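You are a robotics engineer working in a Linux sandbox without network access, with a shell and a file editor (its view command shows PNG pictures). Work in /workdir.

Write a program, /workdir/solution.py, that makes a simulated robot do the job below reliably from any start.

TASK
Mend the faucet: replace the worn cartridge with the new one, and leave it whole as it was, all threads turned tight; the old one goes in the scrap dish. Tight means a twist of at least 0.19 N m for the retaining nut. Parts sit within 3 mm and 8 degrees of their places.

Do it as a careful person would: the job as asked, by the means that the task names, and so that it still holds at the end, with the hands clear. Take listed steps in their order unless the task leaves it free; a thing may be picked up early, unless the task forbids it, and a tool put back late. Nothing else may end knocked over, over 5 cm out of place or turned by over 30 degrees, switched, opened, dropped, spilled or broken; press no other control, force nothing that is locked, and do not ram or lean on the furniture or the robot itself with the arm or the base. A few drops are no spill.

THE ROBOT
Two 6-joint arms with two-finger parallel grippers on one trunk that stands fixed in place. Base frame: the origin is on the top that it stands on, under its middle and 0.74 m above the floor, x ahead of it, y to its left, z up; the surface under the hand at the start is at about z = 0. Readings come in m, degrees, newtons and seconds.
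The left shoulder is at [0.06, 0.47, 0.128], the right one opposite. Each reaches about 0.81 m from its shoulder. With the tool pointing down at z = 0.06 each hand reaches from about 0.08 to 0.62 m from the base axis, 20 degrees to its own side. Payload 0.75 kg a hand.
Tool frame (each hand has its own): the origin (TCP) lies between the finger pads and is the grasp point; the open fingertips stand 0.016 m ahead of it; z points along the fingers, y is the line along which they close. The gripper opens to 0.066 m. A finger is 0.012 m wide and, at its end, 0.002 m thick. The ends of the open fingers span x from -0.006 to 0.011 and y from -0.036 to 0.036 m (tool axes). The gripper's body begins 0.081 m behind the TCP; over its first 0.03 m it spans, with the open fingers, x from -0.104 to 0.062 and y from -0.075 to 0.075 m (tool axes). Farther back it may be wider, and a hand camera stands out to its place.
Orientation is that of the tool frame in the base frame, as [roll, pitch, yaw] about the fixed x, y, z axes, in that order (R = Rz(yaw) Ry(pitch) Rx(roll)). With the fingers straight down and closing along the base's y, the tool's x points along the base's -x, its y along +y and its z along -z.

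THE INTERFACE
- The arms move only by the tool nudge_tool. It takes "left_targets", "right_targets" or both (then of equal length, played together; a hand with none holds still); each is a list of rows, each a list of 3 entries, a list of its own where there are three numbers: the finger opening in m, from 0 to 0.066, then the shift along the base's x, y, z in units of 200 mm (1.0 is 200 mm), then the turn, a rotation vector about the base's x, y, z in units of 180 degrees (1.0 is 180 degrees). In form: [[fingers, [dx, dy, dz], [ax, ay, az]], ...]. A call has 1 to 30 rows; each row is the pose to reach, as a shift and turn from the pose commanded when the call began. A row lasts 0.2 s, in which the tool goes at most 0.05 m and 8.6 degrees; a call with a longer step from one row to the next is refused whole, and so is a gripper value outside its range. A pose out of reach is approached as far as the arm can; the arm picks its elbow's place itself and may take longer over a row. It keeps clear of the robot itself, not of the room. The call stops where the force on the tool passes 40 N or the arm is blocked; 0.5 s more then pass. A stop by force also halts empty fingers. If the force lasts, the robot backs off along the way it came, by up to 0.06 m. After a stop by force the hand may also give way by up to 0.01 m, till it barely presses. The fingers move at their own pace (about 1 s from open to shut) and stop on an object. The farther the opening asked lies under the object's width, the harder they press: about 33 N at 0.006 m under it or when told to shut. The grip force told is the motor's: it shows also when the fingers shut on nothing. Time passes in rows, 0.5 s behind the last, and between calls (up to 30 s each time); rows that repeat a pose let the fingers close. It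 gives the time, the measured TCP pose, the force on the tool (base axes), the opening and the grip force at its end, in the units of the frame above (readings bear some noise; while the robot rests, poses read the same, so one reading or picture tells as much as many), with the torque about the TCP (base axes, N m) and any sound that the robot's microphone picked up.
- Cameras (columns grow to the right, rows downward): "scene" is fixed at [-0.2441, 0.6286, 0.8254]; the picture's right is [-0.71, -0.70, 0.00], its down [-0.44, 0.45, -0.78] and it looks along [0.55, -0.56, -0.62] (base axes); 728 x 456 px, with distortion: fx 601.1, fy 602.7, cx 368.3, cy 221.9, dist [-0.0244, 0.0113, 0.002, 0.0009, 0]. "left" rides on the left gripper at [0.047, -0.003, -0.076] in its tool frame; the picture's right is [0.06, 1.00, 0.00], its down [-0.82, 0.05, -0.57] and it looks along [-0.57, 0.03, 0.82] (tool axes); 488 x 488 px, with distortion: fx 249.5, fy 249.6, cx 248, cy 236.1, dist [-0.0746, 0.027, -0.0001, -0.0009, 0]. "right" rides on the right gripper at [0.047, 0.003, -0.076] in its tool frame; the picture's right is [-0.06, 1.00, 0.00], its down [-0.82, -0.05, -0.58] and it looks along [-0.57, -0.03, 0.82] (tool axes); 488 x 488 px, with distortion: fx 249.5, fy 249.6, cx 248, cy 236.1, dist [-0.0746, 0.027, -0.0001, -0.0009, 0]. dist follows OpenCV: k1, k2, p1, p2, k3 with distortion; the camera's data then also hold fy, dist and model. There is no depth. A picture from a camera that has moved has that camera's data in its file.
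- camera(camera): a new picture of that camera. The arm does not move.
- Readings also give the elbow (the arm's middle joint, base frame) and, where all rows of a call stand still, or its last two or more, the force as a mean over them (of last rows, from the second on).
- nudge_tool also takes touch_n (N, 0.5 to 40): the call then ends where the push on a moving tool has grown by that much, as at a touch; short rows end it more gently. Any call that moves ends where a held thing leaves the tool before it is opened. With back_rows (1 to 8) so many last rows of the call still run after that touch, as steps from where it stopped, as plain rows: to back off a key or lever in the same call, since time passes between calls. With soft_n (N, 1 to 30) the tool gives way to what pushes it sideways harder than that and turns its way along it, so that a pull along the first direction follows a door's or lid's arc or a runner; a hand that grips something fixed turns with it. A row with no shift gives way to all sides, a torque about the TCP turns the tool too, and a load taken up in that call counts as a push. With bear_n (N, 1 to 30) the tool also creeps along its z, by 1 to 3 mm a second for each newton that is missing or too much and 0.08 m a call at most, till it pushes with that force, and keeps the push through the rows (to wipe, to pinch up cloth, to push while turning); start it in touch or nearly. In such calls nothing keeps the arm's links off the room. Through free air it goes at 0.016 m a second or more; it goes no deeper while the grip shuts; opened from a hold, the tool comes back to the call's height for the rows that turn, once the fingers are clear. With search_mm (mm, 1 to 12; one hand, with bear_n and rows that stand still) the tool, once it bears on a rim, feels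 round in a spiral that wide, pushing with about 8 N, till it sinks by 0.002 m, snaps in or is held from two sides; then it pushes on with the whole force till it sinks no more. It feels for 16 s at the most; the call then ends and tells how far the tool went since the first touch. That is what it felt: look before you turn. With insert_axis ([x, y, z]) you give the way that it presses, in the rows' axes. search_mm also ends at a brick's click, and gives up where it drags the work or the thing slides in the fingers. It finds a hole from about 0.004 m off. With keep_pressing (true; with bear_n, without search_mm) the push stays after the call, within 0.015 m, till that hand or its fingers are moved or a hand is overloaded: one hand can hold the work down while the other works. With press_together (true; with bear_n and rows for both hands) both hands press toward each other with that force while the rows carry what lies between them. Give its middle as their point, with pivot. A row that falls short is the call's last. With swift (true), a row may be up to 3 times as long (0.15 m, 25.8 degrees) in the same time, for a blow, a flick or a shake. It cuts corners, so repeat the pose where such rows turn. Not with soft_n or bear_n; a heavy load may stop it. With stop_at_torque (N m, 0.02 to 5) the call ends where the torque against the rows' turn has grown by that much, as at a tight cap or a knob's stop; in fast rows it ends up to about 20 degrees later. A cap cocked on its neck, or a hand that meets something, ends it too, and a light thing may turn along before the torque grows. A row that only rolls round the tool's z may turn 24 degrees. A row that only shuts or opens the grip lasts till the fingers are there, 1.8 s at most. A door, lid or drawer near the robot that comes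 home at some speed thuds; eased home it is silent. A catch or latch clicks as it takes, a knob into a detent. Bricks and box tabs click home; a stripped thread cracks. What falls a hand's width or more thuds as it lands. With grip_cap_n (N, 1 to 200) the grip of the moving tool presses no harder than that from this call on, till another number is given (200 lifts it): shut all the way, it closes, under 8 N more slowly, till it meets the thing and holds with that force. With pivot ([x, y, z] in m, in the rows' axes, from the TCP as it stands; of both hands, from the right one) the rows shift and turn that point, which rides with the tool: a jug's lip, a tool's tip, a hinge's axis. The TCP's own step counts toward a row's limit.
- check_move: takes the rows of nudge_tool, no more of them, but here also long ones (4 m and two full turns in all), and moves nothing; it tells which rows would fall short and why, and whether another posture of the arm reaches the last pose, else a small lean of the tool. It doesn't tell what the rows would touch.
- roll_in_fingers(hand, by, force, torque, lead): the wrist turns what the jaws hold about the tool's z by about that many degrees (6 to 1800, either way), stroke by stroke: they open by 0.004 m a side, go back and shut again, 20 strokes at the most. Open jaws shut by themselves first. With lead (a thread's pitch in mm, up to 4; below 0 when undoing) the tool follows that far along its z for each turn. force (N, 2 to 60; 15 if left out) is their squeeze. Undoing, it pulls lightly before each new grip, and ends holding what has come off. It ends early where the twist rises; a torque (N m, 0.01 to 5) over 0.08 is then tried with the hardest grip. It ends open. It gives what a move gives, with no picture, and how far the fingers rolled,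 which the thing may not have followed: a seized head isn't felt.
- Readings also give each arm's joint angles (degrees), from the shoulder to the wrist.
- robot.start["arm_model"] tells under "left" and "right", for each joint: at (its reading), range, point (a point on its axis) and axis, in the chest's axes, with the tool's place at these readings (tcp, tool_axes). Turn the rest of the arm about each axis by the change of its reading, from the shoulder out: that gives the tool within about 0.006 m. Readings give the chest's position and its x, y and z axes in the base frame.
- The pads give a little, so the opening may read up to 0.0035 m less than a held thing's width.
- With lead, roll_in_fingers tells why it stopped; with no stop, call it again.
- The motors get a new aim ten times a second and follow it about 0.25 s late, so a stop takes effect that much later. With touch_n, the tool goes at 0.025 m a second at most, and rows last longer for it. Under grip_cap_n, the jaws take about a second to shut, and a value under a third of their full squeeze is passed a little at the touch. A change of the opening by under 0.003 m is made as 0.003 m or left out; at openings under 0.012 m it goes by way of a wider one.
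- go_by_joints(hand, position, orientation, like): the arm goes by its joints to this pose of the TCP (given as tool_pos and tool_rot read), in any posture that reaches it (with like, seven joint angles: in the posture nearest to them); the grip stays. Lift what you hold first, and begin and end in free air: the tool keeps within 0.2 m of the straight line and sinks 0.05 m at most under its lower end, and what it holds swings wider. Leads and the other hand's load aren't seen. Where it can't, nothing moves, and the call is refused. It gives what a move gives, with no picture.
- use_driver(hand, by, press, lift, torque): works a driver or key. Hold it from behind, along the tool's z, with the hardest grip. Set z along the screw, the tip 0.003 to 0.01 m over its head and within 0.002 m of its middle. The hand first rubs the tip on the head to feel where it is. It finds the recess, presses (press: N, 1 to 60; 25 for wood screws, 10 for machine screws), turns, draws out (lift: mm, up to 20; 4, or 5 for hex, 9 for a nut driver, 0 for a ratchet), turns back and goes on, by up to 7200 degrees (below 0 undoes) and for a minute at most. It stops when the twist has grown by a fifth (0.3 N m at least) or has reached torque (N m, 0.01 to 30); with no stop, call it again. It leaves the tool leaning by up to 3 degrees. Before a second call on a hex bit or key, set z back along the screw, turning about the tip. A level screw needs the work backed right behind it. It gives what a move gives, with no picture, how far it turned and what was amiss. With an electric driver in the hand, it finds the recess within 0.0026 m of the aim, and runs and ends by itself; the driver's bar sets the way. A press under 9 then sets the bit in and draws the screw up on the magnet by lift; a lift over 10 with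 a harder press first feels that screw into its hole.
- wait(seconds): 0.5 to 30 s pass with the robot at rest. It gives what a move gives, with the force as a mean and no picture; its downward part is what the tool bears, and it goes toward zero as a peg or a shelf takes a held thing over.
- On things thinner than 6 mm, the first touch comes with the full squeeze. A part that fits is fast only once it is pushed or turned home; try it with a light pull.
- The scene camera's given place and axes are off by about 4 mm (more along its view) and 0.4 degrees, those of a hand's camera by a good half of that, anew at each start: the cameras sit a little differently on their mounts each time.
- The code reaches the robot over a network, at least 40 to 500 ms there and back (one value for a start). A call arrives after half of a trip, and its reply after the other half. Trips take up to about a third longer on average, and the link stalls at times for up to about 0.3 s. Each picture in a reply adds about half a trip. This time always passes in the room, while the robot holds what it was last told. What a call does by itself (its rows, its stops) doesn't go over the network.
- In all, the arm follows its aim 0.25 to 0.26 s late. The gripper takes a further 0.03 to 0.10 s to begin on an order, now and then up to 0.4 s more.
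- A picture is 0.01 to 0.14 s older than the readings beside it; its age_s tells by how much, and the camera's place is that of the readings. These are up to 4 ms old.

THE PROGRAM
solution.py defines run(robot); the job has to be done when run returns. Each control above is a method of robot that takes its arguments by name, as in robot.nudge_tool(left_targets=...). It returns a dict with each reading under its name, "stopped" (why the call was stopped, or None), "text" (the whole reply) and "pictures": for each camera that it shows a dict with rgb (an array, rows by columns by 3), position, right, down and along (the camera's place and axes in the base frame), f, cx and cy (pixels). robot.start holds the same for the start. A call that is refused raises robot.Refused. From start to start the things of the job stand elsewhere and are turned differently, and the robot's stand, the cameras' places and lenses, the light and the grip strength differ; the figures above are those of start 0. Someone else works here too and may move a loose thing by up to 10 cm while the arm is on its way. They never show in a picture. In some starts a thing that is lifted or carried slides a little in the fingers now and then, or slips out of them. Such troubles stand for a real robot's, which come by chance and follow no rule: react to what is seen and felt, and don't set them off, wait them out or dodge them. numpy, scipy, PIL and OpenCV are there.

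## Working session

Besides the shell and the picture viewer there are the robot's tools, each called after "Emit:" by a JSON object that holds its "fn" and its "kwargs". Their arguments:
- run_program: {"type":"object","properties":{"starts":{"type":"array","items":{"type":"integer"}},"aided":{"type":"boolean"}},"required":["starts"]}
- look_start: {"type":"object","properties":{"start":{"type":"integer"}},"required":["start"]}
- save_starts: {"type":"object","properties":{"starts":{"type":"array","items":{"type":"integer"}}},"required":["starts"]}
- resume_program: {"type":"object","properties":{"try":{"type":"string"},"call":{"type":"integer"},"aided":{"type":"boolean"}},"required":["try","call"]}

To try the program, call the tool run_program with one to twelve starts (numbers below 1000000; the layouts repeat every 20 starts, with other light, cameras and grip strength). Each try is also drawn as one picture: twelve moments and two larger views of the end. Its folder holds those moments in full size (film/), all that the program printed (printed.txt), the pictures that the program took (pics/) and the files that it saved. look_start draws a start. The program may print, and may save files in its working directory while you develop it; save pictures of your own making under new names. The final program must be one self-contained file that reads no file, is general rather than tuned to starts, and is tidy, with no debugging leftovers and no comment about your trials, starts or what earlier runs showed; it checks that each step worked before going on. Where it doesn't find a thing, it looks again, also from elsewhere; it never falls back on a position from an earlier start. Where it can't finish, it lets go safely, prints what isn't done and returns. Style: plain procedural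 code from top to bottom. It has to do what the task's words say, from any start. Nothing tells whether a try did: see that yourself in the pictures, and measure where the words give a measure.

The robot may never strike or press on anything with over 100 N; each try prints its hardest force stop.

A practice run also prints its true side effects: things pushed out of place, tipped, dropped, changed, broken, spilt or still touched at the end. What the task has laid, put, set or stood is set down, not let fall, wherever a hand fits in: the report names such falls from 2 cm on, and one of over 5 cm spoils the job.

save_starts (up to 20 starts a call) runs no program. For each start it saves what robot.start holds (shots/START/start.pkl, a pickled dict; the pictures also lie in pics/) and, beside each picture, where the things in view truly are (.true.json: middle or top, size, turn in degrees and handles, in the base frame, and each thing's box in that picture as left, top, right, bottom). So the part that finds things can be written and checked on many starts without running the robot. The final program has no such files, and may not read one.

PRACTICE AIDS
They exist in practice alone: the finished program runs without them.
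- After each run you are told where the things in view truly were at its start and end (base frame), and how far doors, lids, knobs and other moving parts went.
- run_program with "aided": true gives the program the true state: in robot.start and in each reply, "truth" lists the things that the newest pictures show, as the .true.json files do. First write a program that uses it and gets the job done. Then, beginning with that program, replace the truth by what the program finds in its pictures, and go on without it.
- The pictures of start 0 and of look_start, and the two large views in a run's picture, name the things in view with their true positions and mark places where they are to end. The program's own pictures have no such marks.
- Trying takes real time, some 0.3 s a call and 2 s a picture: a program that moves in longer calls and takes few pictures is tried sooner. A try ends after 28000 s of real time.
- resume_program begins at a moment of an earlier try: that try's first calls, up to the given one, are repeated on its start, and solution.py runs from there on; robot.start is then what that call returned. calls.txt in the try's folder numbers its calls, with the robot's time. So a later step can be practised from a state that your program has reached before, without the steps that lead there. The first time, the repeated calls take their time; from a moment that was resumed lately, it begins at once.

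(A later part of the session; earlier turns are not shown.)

```bash
cd /workdir; cat dev/src/50_job.py dev/src/45_nut.py
```

```text
# ---------------------------------------------------------------- getting a part to the right hand

def go_home(arm):
    travel(arm, own_side(arm, *HOME))


def scrapped(arm, name):
    """Tells whether a part is the worn cartridge and is in the dish."""
    rot, pos = pose_of(arm, name)
    return name == "cartridge" and "spare" in arm["things"] and pos[2] < 0.05 and in_dish(arm, pos + 0.03 * rot[:, 2])


def ready(arm, name):
    """Tells whether a part is on the faucet or in the dish, or stands where a straight grip can take it."""
    pose = pose_of(arm, name)
    return name in arm["stack"] or scrapped(arm, name) or upright(pose) and room_to_go_on(arm, name, pose) > 0.003


def tell(left, right):
    """Passes on to the left arm what the right one knows."""
    left["stack"] = dict(right["stack"])
    left["things"] = {name: left["things"][name] if name in FIXED else chain(left["from right"], pose)
                      for name, pose in right["things"].items()}


def take_turns(arm, name, right, left):
    """An arm passes on what it knows of a part and goes out of the way; gives the other arm."""
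    if arm is left:
        note_part(right, name, chain(undo(left["from right"]), pose_of(left, name)))
    else:
        tell(left, right)
    go_home(arm)
    return right if arm is left else left


def room_to_take(arm, name):
    return max(grip_room(arm, name, arm["things"][name], grip) for grip in SLANTED[name])


def choose_arm(name, right, left):
    """The arm that is nearer to a part, unless it lacks the room to take it and the other one doesn't."""
    tell(left, right)
    arms = [right, left] if right["things"][name][1][1] < 0 else [left, right]
    return max(arms, key=lambda arm: np.clip(room_to_take(arm, name), TIGHT, 0.005))


def raking(arm, name):
    """The tool's poses with the fingertips over the back of a part, on its top, and drawn away from what hems the part in."""
    (rot, pos), (radius, height) = arm["things"][name], BOXES[name][0][4:]
    middle, lying, strokes = pos + rot[:, 2] * height / 2, abs(rot[2, 2]) < 0.7, []
    top, others = middle + UP * ((radius if lying else height / 2) - 0.007), arm["things"].keys() - {name, "table"}
    yaws = sorted(range(0, 360, 15), key=lambda yaw: -distance(arm, middle + np.outer([0.015, 0.04], yawed(yaw)[:, 0]), others).sum())
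    for yaw in yaws[:5]:
        way, side = yawed(yaw).T[:2]
        tips = [top + UP * 0.02 - way * (0.013 if lying else 0.005), top, middle + 0.04 * way]
        for hand in [turn(side * lean) @ down(yaw + by) for lean in (0, 0.3, 0.6) for by in (90, -90)]:
            strokes.append([(hand, tip - 0.016 * hand[:, 2]) for tip in tips])
    return roomiest(strokes, lambda poses: min(room(arm, pose, [name], ground(arm, pos)) for pose in poses), 0.005, "to get at the " + name)


def rake(arm, name):
    """Draws a part that no grip can get at into the open with the shut fingers."""
    fingers(arm, 0)
    visit(arm, name, lambda: raised(raking(arm, name)[0], 0.03))
    start, _, end = raking(arm, name)
    travel(arm, raised(start, 0.03))
    move(arm, start, step=0.006)
    settle(arm, start)
    lower(arm, raised(start, -0.02), 0.003)
    move(arm, end, step=0.003, free=False)
    lift_clear(arm, name)
    fingers(arm, OPEN)
    search(arm, name, wide=False)


def next_place(arm, right, turns):
    """A pose for the held part on the table, from which the right hand can go on with it."""
    def gap(pose):
        theirs = chain(undo(arm["from right"]), pose)
        if stretch(right, down(0), theirs[1] + UP * 0.08) > REACH - 0.02 or standing_room(arm, pose) < 0.003:
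            return -1.0
        return min(standing_room(arm, pose), room_to_go_on(dict(right, held=None), arm["held"], theirs))

    return roomiest(stands(arm, free_places(arm), turns), gap, 0.03, "to put the %s down" % arm["held"])


def turn_over(arm, right, turns):
    """Stands a handle that lay on its head on its lever's tip and draws the hub down, so that it swings between the pads."""
    lean, lever = arm["grip"]["lean"], 0.075
    grip = grips(0.012, 0.055, 0.028, [180 * (lean > 0)], [lean - LEANS[lean]])[0]
    swung = {"grip": grip, "in hand": undo(grip["pose"]), "width": 0.025}
    pose = next_place({**arm, **swung}, right, turns)
    rot, pos = chain(pose, grip["pose"])
    arc = [(rot, pos + pose[0] @ [lever * (np.cos(a) - 1), 0, lever * np.sin(a) - 0.015]) for a in np.radians(np.linspace(75, 10, 6))]
    travel(arm, raised(arc[0], 0.04))
    arm.update(swung)
    for point in arc:
        move(arm, point, step=0.004, free=False)
    return pose


def fetch(arm, name, right):
    """A hand takes a part and puts it down, more upright if it has fallen, where the right hand can go on with it."""
    fallen = not upright(arm["things"][name])
    pick(arm, name, SLANTED)
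    turns = (0, 25, -25, 60, -60) + (120, -120, 180) * fallen
    on_its_head = name == "handle" and arm["grip"]["lean"] in (-125, 145)
    set_down(arm, turn_over(arm, right, turns) if on_its_head else next_place(arm, right, turns))
    if fallen and tilt_of(arm["things"][name][0]) < 45:
        search(arm, name, wide=False)


def free_hand(arm):
    """Puts down what the fingers still hold, or else opens them and rises; tells whether it put something down."""
    width, place = reading(arm, "width"), tool(arm)[1]
    if arm["held"] and width > 0.003 and not (width < arm["width"] - 0.003 and off_axis(arm, place) < 0.03):
        arm["width"] = width
        if place[2] < 0.24:
            lift_clear(arm)
        park(arm)
        return True
    if arm["held"]:
        arm["things"][arm["held"]] = np.eye(3), np.r_[place[:2], arm["table"]]
    let_go(arm, OPEN)
    move(arm, raised(tool(arm), max(0.25 - place[2], 0.0)), step=0.008)
    return False


def attempt(step, name, right, left):
    """Runs a step of the right hand with a part, which is fetched first where it lies awkwardly or out of reach, or raked free.

    After a mishap the hand is freed, the part is searched for, if need be by the other hand too, and the step begins anew.
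    """
    arm, mishaps, lost = right, 0, False
    for tries in range(12):
        try:
            if lost and not free_hand(arm):
                score = search(arm, name, wide=mishaps % 3 == 0)
                if score < CLEAR or mishaps == 4:
                    arm = take_turns(arm, name, right, left)
                    search(arm, name, wide=True, least=min(score, CLEAR))
            lost = False
            if arm is left:
                arm = take_turns(left, name, right, left)
            if ready(right, name):
                return step(right, name)
            if choose_arm(name, right, left) is left:
                arm = take_turns(right, name, right, left)
            if room_to_take(arm, name) > (TIGHT if tries > 3 else 0):
                fetch(arm, name, right)
            else:
                rake(arm, name)
        except (RuntimeError, right["robot"].Refused) as trouble:
            print("Mishap: %s." % trouble)
            mishaps, lost = mishaps + 1, True
            if mishaps == 7:
                break
    raise RuntimeError("the tries with the %s keep failing" % name)


# ---------------------------------------------------------------- the job

def look_around(right, left):
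    """Each hand looks over its side; the faucet, which both of them see, ties their frames together."""
    swing(left, own_side(left, *HOME))
    right["stack"], views = dict(SEATS), survey(right)
    for name, near in [("faucet", (0.22, -0.07)), ("dish", (0.3, -0.33)), ("card", (0.5, -0.03))]:
        right["things"][name] = spot(right, views, name, near, 0.16)[0]
    right["things"]["wall behind the card"] = np.eye(3), right["things"]["card"][1]
    swing(right, own_side(right, *HOME))
    views, faucet = survey(left), right["things"]["faucet"]
    places = grid(np.r_[faucet[1][:2], left["table"]], 0.048, 0.008)
    seen = scan(views, EDGES["faucet"], places, 0.008, yaw_of(faucet[0]) + np.arange(-6, 7, 3))[0]
    left["from right"], right["from right"] = chain(seen, undo(faucet)), (np.eye(3), np.zeros(3))
    right["things"]["spare"] = chain(undo(left["from right"]), spot(left, views, "cartridge", (0.28, 0.25), 0.18)[0])
    swing(left, own_side(left, *HOME))


def take_off(arm, name):
    """Takes a part off the faucet and stands it aside."""
    pick(arm, name)
    park(arm)
    if not sight(arm, name, [look(arm)], 0.003):
        raise RuntimeError("the %s doesn't stand where it was put" % name)


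def scrap(arm, name):
    """Takes the worn cartridge and stands it in the dish; the new one then goes by its name."""
    def stand():
        rot, pos = arm["things"]["dish"]
        places = pos + np.array(sorted(grid(UP * DISH, 0.015, 0.015), key=np.linalg.norm)) @ rot.T
        return roomiest(stands(arm, places, (0, 45, -45, 90, -90)), lambda pose: standing_room(arm, pose), MARGIN, "over the dish")

    if not scrapped(arm, name):
        pick(arm, name)
        visit(arm, "dish", lambda: raised(chain(stand(), undo(arm["in hand"])), 0.12))
        set_down(arm, stand(), "dish")
        view = look(arm)
        if not (sight(arm, name, [view], 0.003) and sight(arm, "dish", [view], 0.004) and scrapped(arm, name)):
            raise RuntimeError("the worn cartridge doesn't stand in the dish")
    arm["things"].update(scrap=arm["things"][name], cartridge=arm["things"].pop("spare"))


def put_on(arm, name):
    """Puts a part on the faucet, makes it fast and checks that it shows there."""
    pick(arm, name)
    mount(arm)
    if name == "handle":
        snap_on(arm)
    arm["stack"][name] = SEATS[name] + THREAD * (name == "nut")
    if name == "nut":
        tighten(arm)
    let_go(arm, arm["grip"]["opening"])
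    lift_clear(arm)
    if not sight(arm, "faucet", [look(arm)], 0.003):
        raise RuntimeError("the %s doesn't show on the faucet" % name)


def run(robot):
    right, left = make_arm(robot, "right"), make_arm(robot, "left")
    to_do = ([("take the %s off" % name, take_off, name) for name in ("handle", "shroud", "nut", "ring")]
             + [("put the worn cartridge in the dish", scrap, "cartridge")]
             + [("put the %s on" % name, put_on, name) for name in SEATS])
    try:
        look_around(right, left)
        while to_do:
            attempt(*to_do[0][1:], right, left)
            to_do.pop(0)
        print("The faucet is mended.")
    except Exception as trouble:
        print("Stopped, because %s. Not done: %s." % (trouble, ", ".join(step[0] for step in to_do)))
    for arm in (left, right):
        try:
            free_hand(arm)
            go_home(arm)
        except Exception as trouble:
            print("The %s hand stays where it is, because %s." % (arm["hand"], trouble))


# ---------------------------------------------------------------- the nut and the handle

PITCH = 0.0015
STROKE = np.radians([-35, 155])    # the wrist's roll at the ends of a stroke; growing, it tightens


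def roll(arm, angle, **options):
    """Rolls the wrist alone to an angle."""
    start = joints(arm)
    count = int(abs(angle - start[5]) / np.radians(7.3)) + 1
    return play(arm, np.linspace(start, np.r_[start[:5], angle], count + 1)[1:], free=False, **options)


def stroke_nut(arm, angle, **options):
    """Turns the gripped nut and notes its new height; the circle that the TCP runs shows where its axis truly is."""
    (rot0, pos0), start, faucet = tool(arm), joints(arm)[5], arm["things"]["faucet"]
    whole = roll(arm, angle, **options)
    (rot1, pos1), turned = tool(arm), joints(arm)[5] - start
    arm["stack"]["nut"] = np.clip(arm["stack"]["nut"] - PITCH * turned / (2 * np.pi), SEATS["nut"], SEATS["nut"] + THREAD)
    if abs(reading(arm, "width") - arm["width"]) > 0.002:
        raise RuntimeError("the fingers slide on the nut")
    if abs(turned) > 2:
        off = np.linalg.solve((rot0 - rot1)[:2, :2], (pos1 - pos0)[:2])
        arm["things"]["faucet"] = faucet[0], np.r_[pos1[:2] + rot1[:2, :2] @ off, faucet[1][2]]
    return whole


def regrip_nut(arm, angle):
    """Rolls the open fingers to an angle and shuts them on the nut."""
    let_go(arm, OPEN)
    rolled = np.r_[joints(arm)[:5], angle]
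    goal = down(yaw_of(forward(arm, rolled)[0]) + 180), seat(arm, "nut")[1] + UP * arm["grip"]["pose"][1][2]
    play(arm, sweep(arm, joints(arm), inverse(arm, goal, rolled)))
    settle(arm, goal)
    shut_on(arm, "nut")


def unscrew(arm):
    """Turns the nut back, stroke by stroke, till it is off its thread and follows a light pull."""
    blocked = False
    for _ in range(12):
        if blocked or arm["stack"]["nut"] > SEATS["nut"] + THREAD - 0.0002:
            shut_on(arm, "nut")
            start = tool(arm)
            move(arm, raised(start, 0.011), step=0.003, free=False)
            rise = tool(arm)[1][2] - start[1][2]
            if rise > 0.005:
                arm["stack"]["nut"] += rise
                return
            move(arm, start, step=0.003, free=False)
        regrip_nut(arm, STROKE[1])
        blocked = not stroke_nut(arm, STROKE[0], **dict(stop_at_torque=0.3) if arm["stack"]["nut"] > SEATS["nut"] else {})
    raise RuntimeError("the nut doesn't come off")


def wring(arm, idle):
    """Turns the nut on in small steps till it resists hard or the pads slide; tells the twist that it has taken."""
    start, twist = tool(arm)[1], 0.0
    for _ in range(8):
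        stroke_nut(arm, joints(arm)[5] + np.radians(4), push=5, hold=1)
        twist = max(twist, reading(arm, "moment")[2] - idle)
        if twist > 0.4 or np.linalg.norm((tool(arm)[1] - start)[:2]) > 0.0025:
            break
    return twist


def tighten(arm):
    """Screws the nut down from the start of its thread till the twist is well over the one asked for."""
    idle = [0.15]    # the wrist's own friction, which is read while the nut runs freely
    for _ in range(12):
        regrip_nut(arm, STROKE[0])
        if stroke_nut(arm, STROKE[1], push=5, stop_at_torque=0.2):
            idle.append(reading(arm, "moment")[2])
        elif joints(arm)[5] < STROKE[1] - 0.4 and wring(arm, np.median(idle)) > 0.25:
            if arm["stack"]["nut"] > SEATS["nut"] + PITCH:
                raise RuntimeError("the nut jams before it is down")
            arm["stack"]["nut"] = SEATS["nut"]
            return
    raise RuntimeError("the nut doesn't get tight")


def snap_on(arm):
    """Pushes the held handle down, harder and harder, till it is heard to snap onto the stem."""
    q = joints(arm)
    for force in range(10, 27, 4):
        play(arm, [q] * 3, free=False, push=force, hold=2)
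        if "snap" in str(arm["reply"].get("heard")):
            return
    raise RuntimeError("the handle doesn't snap on")
```

```bash
cd /workdir; cat dev/src/20_vision.py dev/src/25_things.py
```

```text
# ---------------------------------------------------------------- finding things by their edges

def circle(radius, z, count=48):
    """Samples of an edge, in each row a point, the edge's direction and how far it lies aside as a round side's outline."""
    a = np.arange(count) * 2 * np.pi / count
    return np.c_[radius * np.cos(a), radius * np.sin(a), np.full(count, z), -np.sin(a), np.cos(a), 0 * a, 0 * a]


def stroke(start, end, count=6, aside=0.0):
    way = np.subtract(end, start)
    return np.c_[start + np.outer((np.arange(count) + 0.5) / count, way), np.tile([*way / np.linalg.norm(way), aside], (count, 1))]


def outline(radius, foot, top, count):
    return np.vstack([stroke([0, 0, foot], [0, 0, top], count, side * radius) for side in (1, -1)])


def rectangle(x, y, z, count=6):
    corners = np.array([[x, y, z], [-x, y, z], [-x, -y, z], [x, -y, z]])
    return np.vstack([stroke(corners[i - 1], corners[i], count) for i in range(4)])


def shifted(model, x, y, z):
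    return model + [x, y, z, 0, 0, 0, 0]


def edges(view, blur):
    """Edge strength against its surroundings, as a vector of twice the edge's angle."""
    if blur not in view["edges"]:
        image = cv2.GaussianBlur(np.sqrt(view["rgb"].astype(np.float32) + 6), (0, 0), blur)
        gx, gy = cv2.Sobel(image, -1, 1, 0), cv2.Sobel(image, -1, 0, 1)
        twice = np.dstack([(gy * gy - gx * gx).sum(2), -2 * (gx * gy).sum(2)])
        strength = np.sqrt(np.linalg.norm(twice, axis=2)) + 1e-6
        view["edges"][blur] = twice * (view["mask"] / strength / (cv2.GaussianBlur(strength, (0, 0), 2 * blur + 1) + 1.0 / blur))[..., None]
    return view["edges"][blur]


def agreement(views, model, rots, places, blur):
    """How well the model's edges lie on the pictures' edges, for many poses at once."""
    middles = model[:, :3] @ np.swapaxes(rots, -1, -2) + places[:, None]
    points, ways, total = middles, model[:, 3:6] @ np.swapaxes(rots, -1, -2), 0
    for view in views:
        if model[:, 6].any():
            aside = np.cross(ways, middles - view["pos"])
            points = middles + aside * model[:, 6:] / np.linalg.norm(aside, axis=2, keepdims=True)
        pixels = project(view, points)
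        dx, dy = np.moveaxis(project(view, points + 0.0005 * ways) - pixels, -1, 0)
        seen = cv2.remap(edges(view, blur), pixels.astype(np.float32), None, cv2.INTER_LINEAR)
        total = total + ((seen[..., 0] * (dx * dx - dy * dy) + seen[..., 1] * 2 * dx * dy) / (dx * dx + dy * dy + 1e-9)).mean(1)
    return total / len(views)


def showing(views, model, pose):
    """How well the whole model shows at a pose: a few strong edges don't make up for missing ones."""
    pieces = [agreement(views, piece, pose[0], pose[1][None], 0.7)[0] for piece in np.array_split(model, len(model) // 8)]
    return np.exp(np.log(np.maximum(pieces, 0) + 0.1).mean()) - 0.1


def fit(views, model, pose, spread, axes=np.eye(3)):
    """The best pose near the given one, and its score. spread: the likely shift along and turn about the axes."""
    rng = np.random.default_rng(0)
    mean, shape = np.zeros(6), np.eye(6)
    for blur in (2.0, 2.0, 1.2, 1.2, 0.7, 0.7, 0.7, 0.7):
        draws = mean + rng.normal(size=(300, 6)) @ shape
        steps = draws * spread
        rots = Rotation.from_rotvec(steps[:, 3:] @ axes.T).as_matrix() @ pose[0]
        places = pose[1] + steps[:, :3] @ axes.T
        scores = agreement(views, model, rots, places, blur)
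        best = np.argsort(0.004 * (draws ** 2 * (np.array(spread) > 0)).sum(1) - scores)[:20]
        mean, shape = draws[best].mean(0), 1.2 * np.linalg.cholesky(np.cov(draws[best].T) + 1e-4 * np.eye(6)).T
    return (rots[best[0]], places[best[0]]), scores[best[0]]


def grid(middle, half, step):
    across = np.arange(-half, half + step / 2, step)
    return np.array([[x, y, 0] for x in across for y in across]) + middle


def scan(views, model, places, step, yaws, tilted=np.eye(3), loose=False):
    """The best pose so tilted among these places and yaws, and its score; if loose, any height and tilt near them."""
    rots = [yawed(yaw) @ tilted for yaw in yaws]
    scores = np.array([np.concatenate([agreement(views, model, rot, some, 400 * step)
                                       for some in np.array_split(places, len(places) // 1000 + 1)]) for rot in rots])
    spread, found = [step / 2, step / 2, step * loose, 0.1 * loose, 0.1 * loose, np.radians(np.ptp(yaws[:2])) / 2], []
    pivot = np.eye(3), model[:, :3].mean(0) * loose
    for _ in range(4):
        i, j = np.unravel_index(scores.argmax(), scores.shape)
        pose, score = fit(views, shifted(model, *-pivot[1]), chain((rots[i], places[j]), pivot), spread)
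        found.append((chain(pose, undo(pivot)), score))
        scores[max(i - 1, 0):i + 2, np.linalg.norm(places - places[j], axis=1) < 2.5 * step] = -1
    return max(found, key=lambda pair: pair[1])


# ---------------------------------------------------------------- the things, each from the middle of its foot

# The faucet's parts from the bottom up, and the height at which each one sits.
SEATS = {"cartridge": 0.105, "ring": 0.145, "nut": 0.123, "shroud": 0.126, "handle": 0.169}
THREAD = 0.0046      # how much higher the nut sits on the start of its thread
BLOCK = 0.0305       # the height of the block that the faucet stands on
DISH = 0.004         # the height of the dish's floor
SOCKET = np.vstack([circle(0.0215, 0.128), circle(0.018, 0.128)])
NECK = np.vstack([circle(0.012, 0.0596, 32), rectangle(0.0057, 0.0037, 0.0843)])
EDGES = {
    "faucet": shifted(rectangle(0.1193, 0.0644, BLOCK, 12), -0.05, 0, 0),
    "dish": rectangle(0.0637, 0.0535, 0.027, 10),
    "card": np.vstack([stroke([-0.2115, y, z], [0.2115, y, z], 14) for y, z in [(-0.097, 0), (0.047, 0.265)]]
                      + [stroke([x, -0.097, 0], [x, 0.047, 0.265], 10) for x in (-0.2115, 0.2115)]),
    "cartridge": np.vstack([circle(0.0175, 0.0402), circle(0.0122, 0.041, 24), NECK]),
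    "ring": np.vstack([circle(0.0194, 0.008), circle(0.0125, 0.0075, 32)]),
    "nut": np.vstack([circle(0.0255, 0.0325), circle(0.0127, 0.032, 32)]),
    "shroud": np.vstack([circle(0.0288, 0.0337), circle(0.0135, 0.032, 32)]),
    "handle": np.vstack([circle(0.013, 0.028), circle(0.0158, 0.0245, 16),
                         stroke([-0.0725, 0.008, 0.0358], [-0.0725, -0.008, 0.0358])]
                        + [stroke([-0.02, y, 0.0268], [-0.0725, y, 0.0358], 14) for y in (0.008, -0.008)]
                        + [shifted(circle(0.002, 0.0282, 8), 0, y, 0) for y in (0.00295, -0.00295)])}

LEANING = -12, -28   # the tilts of a part that is cocked or leans on something, or of the handle on its lever's tip
STEEP = 78           # the ring's tilt when it stands against something
SIDEWAYS = 84        # the handle's tilt when its lever lies on edge
ON_EDGE = [98, -98]  # how it is then turned round its own axis

# The edges of parts that lean, lie or stand on their heads, by their tilt.
WHOLE_CARTRIDGE = np.vstack([circle(0.0175, 0, 16), circle(0.0175, 0.04, 24), circle(0.012, 0.0596, 16), outline(0.0175, 0, 0.04, 16),
                             outline(0.012, 0.041, 0.0596, 8), outline(0.0055, 0.062, 0.084, 8)])
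TILTED = {
    **{(name, tilt): EDGES[name] for name in SEATS for tilt in (0, *LEANING)},
    **{("cartridge", tilt): WHOLE_CARTRIDGE for tilt in (*LEANING, 90)},
    ("ring", STEEP): np.vstack([EDGES["ring"], circle(0.0194, 0)]),
    ("nut", 90): np.vstack([circle(0.025, 0, 32), circle(0.025, 0.0325, 32), outline(0.025, 0, 0.0325, 16)]),
    ("nut", 180): np.vstack([circle(0.0255, 0), circle(0.0222, 0, 32), circle(0.0127, 0.031, 24)]),
    ("shroud", 90): np.vstack([circle(0.0295, 0, 32), circle(0.0295, 0.033, 32), outline(0.0295, 0, 0.033, 16)]),
    ("shroud", 180): np.vstack([circle(0.029, 0), circle(0.0135, 0.032, 32)]),
    ("handle", SIDEWAYS): np.vstack(
        [circle(0.0152, 0, 24), circle(0.0158, 0.025, 24), outline(0.0155, 0, 0.025, 8), outline(0.009, 0, 0.025, 8)]
        + [stroke([-0.02, y, z], [-0.0725, y, z + 0.009], 10) for y in (0.008, -0.008) for z in (0.023, 0.026)]),
    ("handle", 173): np.vstack(
        [circle(0.0152, 0), rectangle(0.0068, 0.0045, 0, 4), stroke([-0.072, 0.008, 0.0307], [-0.072, -0.008, 0.0307])]
        + [stroke([-0.02, y, 0.0204], [-0.072, y, 0.0307], 14) for y in (0.008, -0.008)])}

FIXED = ("table", "robot", "side walls")

# The room that things take, as upright rounded boxes: x, y, half length, half width, rounding, top.
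BOXES = {
    "table": [[0, 0, 1, 1, 0, 0]],
    "robot": [[0, 0, 0, 0, 0.03, 1], [0, 0, 0, 0, 0.06, 0.1]]
             + [[0.06, y, 0, 0, radius, top] for y in (0.47, -0.47) for radius, top in [(0.125, 0.08), (0.1, 0.15)]],
    "side walls": [[0, -0.7, 1, 0.1, 0, 1], [0, 0.7, 1, 0.1, 0, 1]],
    "wall behind the card": [[0.51, 0, 0.4, 1, 0, 1]],
    "faucet": [[-0.05, 0, 0.12, 0.065, 0, BLOCK], [0, 0, 0, 0, 0.027, 0.129], [-0.08, 0, 0.06, 0, 0.012, 0.125]],
    "dish": [[0.063 * s, 0, 0, 0.055, 0.003, 0.028] for s in (1, -1)] + [[0, 0.053 * s, 0.065, 0, 0.003, 0.028] for s in (1, -1)],
    "card": [[0, 0.012 * i, 0.212, 0.097 - 0.012 * i, 0, 0.0442 * (i + 1)] for i in range(6)],
    "scrap": [[0, 0, 0, 0, 0.03, 0.09]],
    "spare": [[0, 0, 0, 0, 0.021, 0.084]],
    "cartridge": [[0, 0, 0, 0, 0.021, 0.04], [0, 0, 0, 0, 0.012, 0.084]],
    "ring": [[0, 0, 0, 0, 0.02, 0.008]],
    "nut": [[0, 0, 0, 0, 0.026, 0.033]],
    "shroud": [[0, 0, 0, 0, 0.03, 0.034]],
    "handle": [[0, 0, 0, 0, 0.016, 0.028], [-0.035, 0, 0, 0, 0.016, 0.034], [-0.062, 0, 0, 0, 0.016, 0.039]]}

# The room that half a hand takes, as balls in the tool frame: x, y, z, radius, share of the opening in y.
BALLS = np.array([[0.002, 0.003, 0.008, 0.009, 0.5], [0, 0.008, -0.015, 0.018, 0.5], [0, 0.012, -0.045, 0.028, 0.5],
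                  [0, 0.055, -0.083, 0.025, 0], [0, 0, -0.085, 0.03, 0], [0.047, 0, -0.08, 0.016, 0],
                  [-0.06, 0, -0.12, 0.03, 0], [-0.098, 0, -0.11, 0.03, 0], [0, 0, -0.13, 0.045, 0], [0, 0, -0.19, 0.045, 0]])

# The tool's leans against a part, the handiest first, and the tilt at which each one can put the part down.
LEANS = {35: 0, 55: 0, 0: 0, -35: 0, 70: 20, 75: 90, -75: -90, 90: 90, -90: -90, 110: 90, -110: -90, -125: -90, 145: 90,
         180: 180, 160: 180, -160: 180}
ANY_WAY = [180, 150, 210, 120, 240, 90, 270, 60, 300, 30, 330, 0]
PADS = 0.006         # how far ahead of the TCP the pads hold a part


def grips(height, opening, width, yaws=ANY_WAY, leans=None):
    """Ways to take a part at a height on its axis: the tool's pose in its frame, the fingers' opening, their width when shut."""
    return [dict(pose=(down(yaw, lean), UP * height - PADS * down(yaw, lean)[:, 2]), lean=lean, straight=not leans,
                 opening=opening, width=width) for lean in leans or [0] for yaw in yaws]


# Straight grips are for taking parts off and putting them on, slanted ones for fetching them and standing them up.
STRAIGHT = {"handle": grips(0.014, 0.055, 0.028, [180, 0]), "shroud": grips(0.017, OPEN, 0.0572), "nut": grips(0.017, OPEN, 0.0496),
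            "ring": grips(0.0118, 0.06, 0.038), "cartridge": grips(0.074, 0.04, 0.007, [180, 0])}
SLANTED = {"handle": grips(0.014, 0.055, 0.028, [180, 0], [35, 55, 0, -35, 180, 160, -160])
           + grips(0.008, 0.055, 0.026, ON_EDGE, [70, 90, -90, 110, -110])
           + grips(0.012, 0.055, 0.028, [0], [-125]) + grips(0.012, 0.055, 0.028, [180], [145]),
           "shroud": grips(0.017, OPEN, 0.0572, leans=LEANS), "nut": grips(0.017, OPEN, 0.0496, leans=LEANS),
           "ring": grips(0.0118, 0.06, 0.038, leans=LEANS),
           "cartridge": grips(0.057, 0.055, 0.0226, leans=LEANS) + grips(0.009, 0.06, 0.034, leans=[75, -75, 90, -90, 110, -110])}


def edges_of(name, rot):
    """The edges of a thing that is turned like this, without those of its underside."""
    tilts = [tilt for part, tilt in TILTED if part == name]
    model = TILTED[name, min(tilts, key=lambda tilt: abs(abs(tilt) - tilt_of(rot)))] if tilts else EDGES[name]
    return model[model[:, :2] @ rot[2, :2] > -0.008] if tilt_of(rot) > 45 else model


def upright(pose):
    return tilt_of(pose[0]) < 5


def foot_height(name, tilt):
    """How high the middle of a tilted part's foot is over what the part rests on."""
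    radius, height = {"cartridge": (0.0175, 0), "handle": (0.014, 0.028)}.get(name, BOXES[name][0][4:])
    return radius * abs(np.sin(np.radians(tilt))) + height * max(-np.cos(np.radians(tilt)), 0)


def in_dish(arm, places):
    rot, pos = arm["things"]["dish"]
    return (abs((places - pos) @ rot)[..., :2] < [0.06, 0.05]).all(-1)


def ground(arm, places):
    """How high over the table a part rests at these places."""
    rot, pos = arm["things"]["faucet"]
    return BLOCK * (abs((places - pos) @ rot + [0.05, 0, 0])[..., :2] < [0.12, 0.065]).all(-1) + DISH * in_dish(arm, places)


def off_axis(arm, place):
    """How far a place is from the faucet's axis."""
    return np.linalg.norm((place - arm["things"]["faucet"][1])[:2])


def seat(arm, name):
    """Where a part sits on the faucet, or is to be put on it."""
    return raised(arm["things"]["faucet"], arm["stack"].get(name, SEATS[name] + THREAD * (name == "nut")))


def pose_of(arm, name):
    return seat(arm, name) if name in arm["stack"] else arm["things"][name]


def faucet_top(arm):
    """The edges that show on top of the faucet as it now stands: those of the topmost part, and all."""
    if not arm["stack"]:
        return SOCKET, SOCKET
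    name, height = list(arm["stack"].items())[-1]
    own = shifted(EDGES[name], 0, 0, height)
    return own, own if name in ("cartridge", "handle") else np.vstack([own, shifted(NECK, 0, 0, SEATS["cartridge"])])


def top_of(arm, name):
    """How high a thing reaches; for the faucet, with the parts that are on it."""
    own = pose_of(arm, name)[1][2] + max(box[5] for box in BOXES[name])
    return max([own] + [top_of(arm, part) for part in arm["stack"] if name == "faucet"])
```

```bash
cd /workdir; cat dev/src/30_travel.py dev/src/35_seeing.py; cat dev/stub.py; cat dev/harness.py
```

```text
# ---------------------------------------------------------------- keeping clear

MARGIN = 0.02        # the gap that is kept where there is room for it
TIGHT = -0.005       # the least gap there may be; the balls are by that much bigger than the hand


def distance(arm, points, names, floor=-1.0, discs=0.0):
    """How far points, or level discs around them, are from the named things, as far as these are taller than floor."""
    least = np.ones(points.shape[:-1])
    for name in names:
        rot, pos = pose_of(arm, name)
        local = (points - pos) @ rot
        for x, y, length, width, rounding, top in BOXES[name]:
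            if top > floor:
                aside = np.linalg.norm(np.maximum(abs(local[..., :2] - [x, y]) - [length, width], 0), axis=-1) - rounding - discs
                beyond = np.maximum(local[..., 2] - top, -local[..., 2] * (name in SEATS))
                least = np.minimum(least, np.hypot(np.maximum(aside, 0), np.maximum(beyond, 0)))
    return least


def clearance(arm, poses, skip=(), floor=-1.0, opening=None):
    """For each tool pose, the least gap from the forearm, the hand and its load to what is taller than floor and isn't in skip."""
    half = BALLS[:, :3] + np.outer(BALLS[:, 4], [0, max(arm["opening"] if opening is None else opening, reading(arm, "width")), 0])
    points, balls, discs = np.vstack([half, half * [1, -1, 1]]), np.tile(BALLS[:, 3], (len(poses), 2)), np.zeros(2 * len(half))
    rots, places = map(np.array, zip(*poses))
    if arm["held"]:
        rot, pos = arm["in hand"]
        rims = np.array([[x, y, z, radius] for x, y, _, _, radius, top in BOXES[arm["held"]] for z in (0, top)])
        dips = np.outer(np.linalg.norm((rots @ rot)[:, :2, 2], axis=1), rims[:, 3])
        points, balls, discs = np.vstack([points, rims[:, :3] @ rot.T + pos]), np.c_[balls, dips], np.r_[discs, rims[:, 3]]
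    wrists, half_way = places - WRIST * rots[..., 2], np.minimum(stretch(arm, rots, places) / 2, 0.3)
    elbows = (wrists + arm["points"][1]) / 2 + np.outer(np.sqrt(0.303 ** 2 - half_way ** 2), UP)
    points = np.hstack([points @ np.swapaxes(rots, 1, 2) + places[:, None], np.linspace(wrists, elbows, 7, axis=1)[:, 1:5]])
    gaps = distance(arm, points, {*arm["things"], *arm["stack"]} - set(skip), floor, np.pad(discs, (0, 4)))
    return (gaps - np.pad(balls, [(0, 0), (0, 4)], constant_values=0.028)).min(1)


def room(arm, pose, skip=(), floor=-1.0, opening=None):
    """The least gap at a tool pose; -1 where the arm can't take the pose."""
    gap = min(clearance(arm, [pose], skip, floor, opening)[0], 2 * (ELBOW - elbow_out(posture(arm, *pose))))
    q = solve(arm, pose) if gap > TIGHT and stretch(arm, *pose) < REACH else None
    return -1.0 if q is None else min(gap, 0.05 * (np.pi - abs(q[5])))


def route(arm, pose):
    """The lowest safe way across to over a pose, as the tool pose to rise to and joint angles, or None."""
    here, plans = tool(arm), []
    for height in max(here[1][2], pose[1][2]) + np.arange(0, 0.3, 0.015):
        over_here, over_there = [within_reach(arm, (rot, np.r_[pos[:2], height])) for rot, pos in (here, pose)]
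        start, end = inverse(arm, over_here, joints(arm)), solve(arm, over_there)
        if height > 0.36 or start is None or end is None:
            break
        for corner in ((start + end) / 2, np.r_[start[:5], end[5]], np.r_[end[:5], start[5]]):
            path = sweep(arm, start, corner) + sweep(arm, corner, end)
            gap = clearance(arm, [forward(arm, q)[:2] for q in [start] + path]).min()
            plans.append((min(gap, 3 * (ELBOW + 0.009 - max(map(elbow_out, path))), MARGIN), -len(plans), over_here, path))
        if max(plans)[0] == MARGIN:
            break
    if plans and max(plans)[0] > min(0.003, clearance(arm, [here], floor=0.5)[0] - 0.003):
        return max(plans)[2:]


def travel(arm, pose):
    """Takes the tool to a pose: straight up, across, and straight down; by way of an open place if there is no direct way."""
    stops = (own_side(arm, 0.3, y, z, 30, 0) for z in (0.16, 0.22, 0.28) for y in (-0.25, -0.4))
    detours = ([stop] for stop in stops if room(arm, stop) > MARGIN and route(arm, stop)
               and route(dict(arm, q=solve(arm, stop) - arm["offset"]), pose))
    for goal in ([] if route(arm, pose) else next(detours, [])) + [pose]:
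        over_here, path = route(arm, goal) or (None, None)
        if not path:
            raise RuntimeError("the %s hand finds no free way" % arm["hand"])
        if over_here[1][2] > tool(arm)[1][2] + 0.004:
            move(arm, over_here)
        play(arm, path)
        if over_here[1][2] > goal[1][2] + 0.004:
            move(arm, goal)


def roomiest(options, gap, enough, what):
    """The first option whose gap is enough, or else the one with the widest gap."""
    best, widest = None, TIGHT
    for option in options:
        width = gap(option)
        if width > widest:
            best, widest = option, width
        if width >= enough:
            break
    if best is None:
        raise RuntimeError("there is no room " + what)
    return best


def bearing(arm, pos):
    """The direction from the shoulder to a place."""
    return np.degrees(np.arctan2(*(pos - arm["points"][0])[1::-1]))


def own_side(arm, x, y, z, yaw, lean):
    """A pose given for the right hand, mirrored if it is the left one's."""
    side = -np.sign(arm["points"][0][1])
    return down(side * yaw, lean), np.array([x, side * y, z])


# ---------------------------------------------------------------- keeping track of the things

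HOME = (0.30, -0.42, 0.28, 0, 0)
SURVEY = [(0.28, -0.38, 0.27, -30, -10), (0.26, -0.27, 0.27, 20, 0), (0.30, -0.18, 0.27, 0, 0),
          (0.27, -0.06, 0.26, 10, 10), (0.18, -0.06, 0.26, 60, -10), (0.19, -0.14, 0.26, 90, 10),
          (0.30, -0.10, 0.26, 140, -10), (0.34, -0.27, 0.25, 100, -15), (0.30, -0.31, 0.16, 50, 0),
          (0.26, -0.33, 0.15, -10, -5)]

# How each thing is searched for: the grid's step, the turns from its last yaw, and the score that counts as seen.
SEARCH = {"faucet": (0.008, np.arange(-180, 180, 6), 0.35), "dish": (0.008, np.arange(-90, 90, 10), 0.4),
          "card": (0.01, np.arange(-30, 31, 3), 0.25), "cartridge": (0.003, np.arange(-75, 90, 30), 0.42),
          "ring": (0.004, np.zeros(1), 0.5), "nut": (0.004, np.zeros(1), 0.5), "shroud": (0.004, np.zeros(1), 0.5),
          "handle": (0.004, np.arange(-180, 180, 8), 0.45)}
CLEAR = 0.47         # the score at which a lost part counts as found


def swing(arm, pose):
    """Goes by the joints to a pose, high over everything."""
    play(arm, sweep(arm, joints(arm), solve(arm, pose)))


def survey(arm):
    """Looks over the arm's half of the table and calibrates the arm on what it sees."""
    views = []
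    for place in SURVEY:
        swing(arm, own_side(arm, *place))
        views.append(look(arm))
    if calibrate(arm, views)[0] < 100:
        raise RuntimeError("the %s camera sees too little to calibrate its arm" % arm["hand"])
    for name in FIXED:
        arm["things"][name] = np.eye(3), UP * arm["table"]
    return views


def spot(arm, views, name, near, half, yaw=-90):
    """The likeliest pose and score of an upright thing around a place."""
    step, turns, _ = SEARCH[name]
    model = np.vstack([EDGES[name][::2], faucet_top(arm)[1][::6]]) if name == "faucet" else EDGES[name][::2]
    return scan(views, model, grid([near[0], near[1], arm["table"]], half, step), step, yaw + turns)


def only_red(view):
    """A copy of a view in which only the edges of red things count."""
    r, g, b = cv2.split(cv2.blur(view["rgb"].astype(np.float32), (3, 3)))
    return dict(view, edges={}, mask=cv2.dilate(np.uint8((r + b > 2.8 * g + 8) & (b > 0.58 * g)), np.ones((7, 7))))


def spot_loose(arm, views, name, near, half):
    """The likeliest pose and score of a part that may stand, lean, lie or be perched on something, anywhere around a place."""
    step, turns, _ = SEARCH[name]
    places, found = grid([near[0], near[1], arm["table"]], half, step), [((np.eye(3), near), 0.0)]
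    places[:, 2] += ground(arm, places)
    places = places[distance(arm, places + UP * 0.01, arm["things"].keys() - {name}) > 0.004]
    may_lean = (distance(arm, places + UP * 0.01, ("dish", "faucet")) < 0.035) | (name == "handle")
    perches = [grid(seat(arm, name)[1] + UP * height, 0.016, step) for height in np.arange(-step, 0.04, step)]
    if name == "ring":
        views = [only_red(view) for view in views]
        perches += [grid(pose[1] + UP * 0.033, 0.024, step) for other, pose in arm["things"].items() if other in ("nut", "shroud")]
    perches = [perch for perch in perches if np.linalg.norm((perch.mean(0) - near)[:2]) < 1.5 * half]
    for tilt, spin in [(tilt, spin) for part, tilt in TILTED if part == name for spin in (ON_EDGE if tilt == SIDEWAYS else [0])]:
        feet = places[may_lean | (tilt not in LEANING)] + UP * foot_height(name, tilt)
        feet = np.vstack([feet] + perches * (tilt < 45))
        for place in arm["shunned"] * (tilt != 0):
            feet = feet[np.linalg.norm((feet - place)[:, :2], axis=1) > 0.02]
        if len(feet):
            tilted, yaws = turn([0, np.radians(tilt), 0]) @ yawed(spin), np.arange(0, 360, 10) if tilt % 180 else turns
            pose = scan(views, edges_of(name, tilted)[::2], feet, step, yaws, tilted, tilt in (*LEANING, STEEP))[0]
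            if tilt not in LEANING or not upright(pose) and tilt_of(pose[0]) < 50:
                found.append((pose, showing(views, edges_of(name, tilted), pose) * (0.9 if tilt in LEANING else 1)))
    return max(found, key=lambda pair: pair[1])


def sight(arm, name, views, spread):
    """Corrects a thing's pose from close views, its height too if there are several; tells whether it is there."""
    pose = arm["things"][name]
    own = model = edges_of(name, pose[0])
    twist = np.radians(np.ptp(SEARCH[name][1][:2])) / 2 * spread / 0.004
    if name == "faucet":
        pose = fit(views, model, pose, [spread, spread, 0, 0, 0, 5 * spread])[0][0], pose[1]
        (own, model), twist = faucet_top(arm), 0
    elif not upright(pose):
        twist, spread = 20 * spread, spread + 0.002
    pose, _ = fit(views, model, pose, [spread, spread, spread * (len(views) > 1), 0, 0, twist])
    there = agreement(views, own, pose[0], pose[1][None], 0.7)[0] > SEARCH[name][2] if upright(pose) else showing(views, own, pose) > 0.32
    if there:
        arm["things"][name] = pose
    elif not upright(pose):
        arm["shunned"].append(pose[1])
    return there


def look_from(arm, viewpoints):
    """A view from each viewpoint, which is a list of poses: from the first of them that the hand can get to."""
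    views = [look(arm)]
    for poses in viewpoints:
        pose = next((pose for pose in poses if room(arm, pose) > MARGIN and route(arm, pose)), None)
        if pose:
            travel(arm, pose)
            views.append(look(arm))
    return views[1:] or views


def best_views(views, place):
    """The three views that show a place nearest to their middle, over the fingers."""
    return sorted(views, key=lambda view: np.linalg.norm(project(view, place) - view["lens"][:2, 2] * [1, 0.75]))[:3]


def note_part(arm, name, pose):
    """Notes where a part has been found: on its seat, or loose."""
    if upright(pose) and off_axis(arm, pose[1]) < 0.004 and abs(pose[1][2] - seat(arm, name)[1][2]) < 0.01:
        arm["stack"][name] = seat(arm, name)[1][2] - arm["things"]["faucet"][1][2]
        arm["things"].pop(name, None)
    else:
        arm["stack"].pop(name, None)
        arm["things"][name] = pose


def search(arm, name, wide, least=0.0):
    """Looks for a thing that isn't at its place: from several sides around it, or over the arm's half of the table.

    Tells the score of its likeliest pose, and notes that pose if the score is no less than least.
    """
    (rot, place), middle = pose_of(arm, name), np.array([0.3, 0.4 * arm["points"][0][1], 0.0])
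    if wide:
        views = look_from(arm, [[own_side(arm, *viewpoint)] for viewpoint in SURVEY[:8]])
    else:
        aims = [(place + share * (middle - place)) * [1, 1, 0] for share in np.arange(0, 1.1, 0.2)]
        views = look_from(arm, [[within_reach(arm, (down(yaw), aim + yawed(yaw) @ [-0.05, 0, 0.28])) for aim in aims]
                                for yaw in bearing(arm, place) + np.array([70, -10, -100])])
    if name not in SEATS:
        arm["things"][name], score = spot(arm, views, name, *((middle, 0.4) if wide else (place, 0.16)), yaw_of(rot))
        return score
    if off_axis(arm, place) < 0.08:
        faucet = arm["things"]["faucet"]
        arm["things"]["faucet"] = spot(arm, views, "faucet", faucet[1], 0.04, yaw_of(faucet[0]))[0]
    if wide:
        tiles = [tile for tile in grid(middle, 0.32, 0.16) if tile[0] < 0.6]
        pose, score = max((spot_loose(arm, best_views(views, tile), name, tile, 0.08) for tile in tiles), key=lambda pair: pair[1])
    else:
        pose, score = spot_loose(arm, views, name, place, 0.2)
    if score >= least:
        note_part(arm, name, pose)
    return score if wide or score >= CLEAR else max(score, search(arm, name, wide=True, least=score))


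def visit(arm, name, viewpoint):
    """Goes to the pose that viewpoint() gives and finds the thing from there, searching where it has moved."""
    for searches in range(3):
        if searches:
            search(arm, name, wide=searches > 1)
        travel(arm, viewpoint())
        view = look(arm)
        if sight(arm, name, [view], 0.004):
            return view
    raise RuntimeError("the %s isn't found" % name)
import sys; sys.path.insert(0,'/workdir/dev')
from harness import run
"""Development: runs the source with a log of what it does."""
import sys,glob,pickle,traceback,os,time,zlib
import numpy as np, cv2
G={}
for _f in sorted(glob.glob('/workdir/dev/src/*.py')): exec(compile(open(_f).read(),_f,'exec'),G)
np.set_printoptions(precision=1,suppress=True,linewidth=220)
S=dict(n=0,depth=0,views=[],fits=[],truth={},arms={},robot=None)
STATES={}
FAULTS=[]
S['phase']=[]
LOG=open('log.txt','w')
def say(*a): print('%4d'%S['n'],' '*S['depth'],*a,file=LOG,flush=True)
class Spy:
    def __init__(s,robot): s._r=robot; s.start=robot.start; s.Refused=robot.Refused; s.seen(robot.start)
    def seen(s,r):
        for t in r.get('truth') or []:
            if 'centre' not in t: continue
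            old=S['truth'].get(t['name']); S['truth'][t['name']]=t
            a=[a for a in S['arms'].values() if a['held'] and a['held'] in t['name'] and a['hand']+'_tool_pos' in r and np.linalg.norm(np.subtract(r[a['hand']+'_tool_pos'],t['centre']))<0.085]
            if a:
                a=a[0]; h=a['hand']; R,p=G['forward'](a,G['inverse'](a,G['read_pose'](r,h),np.radians(r[h+'_joint angles'])[G['JOINTS']])+a['offset'])[:2]
                tl=np.degrees(np.arccos(min(1,(R@a['in hand'][0])[2,2]))); now=np.array([(p[2]-t['centre'][2])*1000,abs(t['tilt']-tl)]); last=S.get('rel')
                if tl<4 and (last is None or last[0]!=t['name'] or abs(now-last[1]).max()>2.2):
                    say('    H',t['name'],'below TCP %.1f'%now[0],'tilt',t['tilt'],'z',t['foot_top_z'][0],'w %.1f'%(1000*r[h+'_width']),'SLID' if last and last[0]==t['name'] else ''); S['rel']=t['name'],now
                continue
            if old and (np.linalg.norm(np.subtract(old['centre'],t['centre']))>0.0015 or abs(old['tilt']-t['tilt'])>1 or abs(old['yaw']-t['yaw'])>1.5):
                say('    T',t['name'],t['centre'],t['yaw'],t['tilt'],t['foot_top_z'])
    def fault(s,k):
        h='right' if 'right_targets' in k else 'left'; a=S['arms'][h]; rows=k[h+'_targets']
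        if not a['held']: S['way']=0; return
        name,way,when=FAULTS[0]
        if a['held']!=name or len(k)>1 or when not in S['phase']: return
        steps=S.get('way',0)+np.cumsum(0.2*np.linalg.norm(np.diff([[0,0,0]]+[r[1] for r in rows],axis=0),axis=1)); S['way']=steps[-1]
        if steps[-1]<way or len(rows)<4: return
        i=min(int(np.argmax(steps>=way)),25); FAULTS.pop(0); rows=[list(r) for r in (rows+rows[-1:]*4)[:i+4]]
        for r in rows[i:i+3]: r[0]=min(0.066,a['width']+0.009)
        rot0,pos0,_=G['forward'](a,a['aim']); r=s._r.nudge_tool(**{h+'_targets':rows}); s.seen(r)
        R,p=G['read_pose'](r,h); d=(p-pos0)/0.2-rows[-1][1]; t=G['turn_between'](R,G['turn'](np.pi*np.array(rows[-1][2]))@rot0)/np.pi
        r=dict(s._r.nudge_tool(**{h+'_targets':[[0,d.tolist(),t.tolist()]]*6})); S['n']+=1
        r['stopped']='injected slip of the '+name; return r
    def __getattr__(s,name):
        f=getattr(s._r,name)
        def g(**k):
            STATES[S['n']]=pickle.dumps({h:dict(a,robot=None,reply=None) for h,a in S['arms'].items()})
            r=s.fault(k) if name=='nudge_tool' and FAULTS else None
            if r is None: r=f(**k)
            S['n']+=1; s.seen(r)
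            if r.get('stopped'): say('    STOP',r['stopped'])
            if 'out of reach' in r.get('text',''): say('    SHORT',r['text'][r['text'].index('out of reach'):][:200].replace('\n',' '))
            if r.get('heard'): say('    HEARD',r['heard'])
            return r
        return g
def pose(p): return '%s y%.1f t%s'%(p[1]*1000,G['yaw_of'](p[0]),np.degrees(p[0][:2,2]))
def state(a):
    h=a['hand']; r=a['reply']
    return '%s F%s Mz %.2f w %.1f'%(pose(G['tool'](a)),np.array(r[h+'_ft_force']),r[h+'_moment'][2],r[h+'_width']*1000)
def short(x):
    if isinstance(x,str): return x
    if isinstance(x,(bool,np.bool_)): return str(x)
    if isinstance(x,(int,float)): return '%.4g'%x
    if isinstance(x,tuple) and len(x)==2 and isinstance(x[0],np.ndarray) and x[0].shape==(3,3): return pose(x)
    if isinstance(x,tuple) and all(isinstance(k,(int,float)) for k in x): return str(x)
    return ''
def wrap(name,before=False,after=True):
    if name not in G: return
    f=G[name]
    def g(*a,**k):
        head=name+'('+', '.join(filter(None,map(short,a)))+')'
        if before: say(head,a[0]['hand']); S['depth']+=1
        S['phase'].append(name)
        try: r=f(*a,**k)
        finally: S['depth']-=before; S['phase'].pop()
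        if after: say(head,'->',short(r),state(a[0]))
        return r
    G[name]=g
for n in 'pick park mount scrap tighten unscrew snap_on put_on search set_down survey take_off free_hand fetch rake'.split(): wrap(n,True,False)
for n in 'travel settle fingers lower roll lift_clear'.split(): wrap(n)
G['print']=lambda *a:(print(*a),say('!!',*a))
def _look(arm,f=G['look']):
    v=f(arm); v['k']=len(S['views']); S['views'].append(dict({k:v[k] for k in ('q','dist','lens','rot','pos')},jpg=cv2.imencode('.png',v['rgb'])[1],n=S['n'],hand=arm['hand'],tool=G['tool'](arm),held=arm['held'],inhand=arm.get('in hand'),truth=dict(S['truth']))); return v
G['look']=_look
quiet=[0]
def _fit(views,model,p,spread,*a,f=G['fit'],**k):
    r=f(views,model,p,spread,*a,**k)
    if not quiet[0]:
        say('  fit#%d v%s'%(len(S['fits']),[v['k'] for v in views]),len(model),'%.2f'%r[1],pose(r[0]),'d',(r[0][1]-p[1])*1000,'%.1f'%(G['yaw_of'](r[0][0]@p[0].T))); S['fits'].append(([v['k'] for v in views],model,p,r,spread))
    return r
G['fit']=_fit
def _sight(arm,name,views,spread,f=G['sight']):
    r=f(arm,name,views,spread); p=arm['things'][name] if r else S['fits'][-1][3][0]
    say('  SIGHT',name,list(arm['stack'])[-1:] if name=='faucet' else '',len(views),bool(r),'%.2f'%G['agreement'](views,G['faucet_top'](arm)[0] if name=='faucet' else G['edges_of'](name,p[0]),p[0],p[1][None],0.7)[0]); return r
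G['sight']=_sight
def _scan(views,model,*a,f=G['scan'],**k):
    quiet[0]=1; t=time.time(); r=f(views,model,*a,**k); quiet[0]=0
    say('  scan#%d v%s'%(len(S['fits']),[v['k'] for v in views]),len(model),'%.2f'%r[1],pose(r[0]),'%.1fs'%(time.time()-t)); S['fits'].append(([v['k'] for v in views],model,r[0],r,None)); return r
G['scan']=_scan
def _cal(arm,views,f=G['calibrate']):
    r=f(arm,views); say('  calibrate',r,np.degrees(arm['offset']),arm['mount'][3:]*1000,'table %.1f'%(arm['table']*1000))
    for v in views: S['views'][v['k']].update(rot=v['rot'],pos=v['pos'])
    return r
G['calibrate']=_cal
def _play(arm,path,free=True,*a,f=G['play'],**k):
    r=f(arm,path,free,*a,**k); m=np.linalg.norm(G['tool'](arm)[1]-G['forward'](arm,path[-1])[1])
    if free and m>0.008: say('    MISS %.1f'%(1000*m))
    return r
G['play']=_play
def _go(arm,*a,f=G['let_go']):
    S['rel']=None; return f(arm,*a)
G['let_go']=_go
def _arm(robot,hand,f=G['make_arm']):
    S['arms'][hand]=f(robot,hand); return S['arms'][hand]
G['make_arm']=_arm
cv2.setNumThreads(1)
def _lower(arm,goal,press,f=G['lower']):
    if press>0.004:
        p=G['seat'](arm,arm['held'])
        T=S['truth']; n=[t for k,t in T.items() if arm['held'] in k and 'worn' not in k and 'old' not in k]; b=T.get('faucet body')
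        v=G['look'](arm); n=[t for k,t in T.items() if arm['held'] in k and 'worn' not in k]
        if n and b:
            n=n[0]; a=np.radians(b['yaw']); ax=np.array(b['centre'][:2])+0.05*np.array([np.cos(a),np.sin(a)]); c=np.array(n['centre'][:2])
            if arm['held']=='handle': a=np.radians(n['yaw']); c=c+0.029*np.array([np.cos(a),np.sin(a)])
            R,tp=G['tool'](arm); R=G['yawed'](b['yaw']-G['yaw_of'](arm['things']['faucet'][0]))@R; est=G['chain'](G['tool'](arm),arm['in hand'])
            say('  ENTRY',arm['held'],'v%d'%v['k'],'true off',1000*R[:2,:2].T@(c-ax),'est',1000*R[:2,:2].T@(est[1]-p[1])[:2],'inhand',1000*arm['in hand'][1],'dyaw %.1f'%((n['yaw']-b['yaw']+180)%360-180),'tilt',n['tilt'],'z %.1f est %.1f'%(1000*n['foot_top_z'][0],1000*(est[1][2]-arm['things']['faucet'][1][2])))
    return f(arm,goal,press)
G['lower']=_lower
def restore(robot,run,n):
    L=pickle.load(open(glob.glob('/workdir/runs/%s*'%run)[0]+'/log.pkl','rb')); S['arms']=pickle.loads(L['states'][n]); S['n']=n
    for a in S['arms'].values(): a['robot']=robot; G['note'](a,robot.start)
    return S['arms']['right'],S['arms']['left']
def run(robot,job=None):
    t=time.time()
    try: (job or G['run'])(Spy(robot)); say('END'); [say('  F',t['name'],t['centre'],t['yaw'],t['tilt'],t['foot_top_z']) for t in S['truth'].values()]
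    except Exception as e: say(traceback.format_exc()); print('FAILED',repr(e))
    print('calls',S['n'],'real %.0f s'%(time.time()-t))
    pickle.dump(dict(views=S['views'],fits=S['fits'],states=STATES,arms={h:dict(a,robot=None,reply=None) for h,a in S['arms'].items()}),open('log.pkl','wb'))
```

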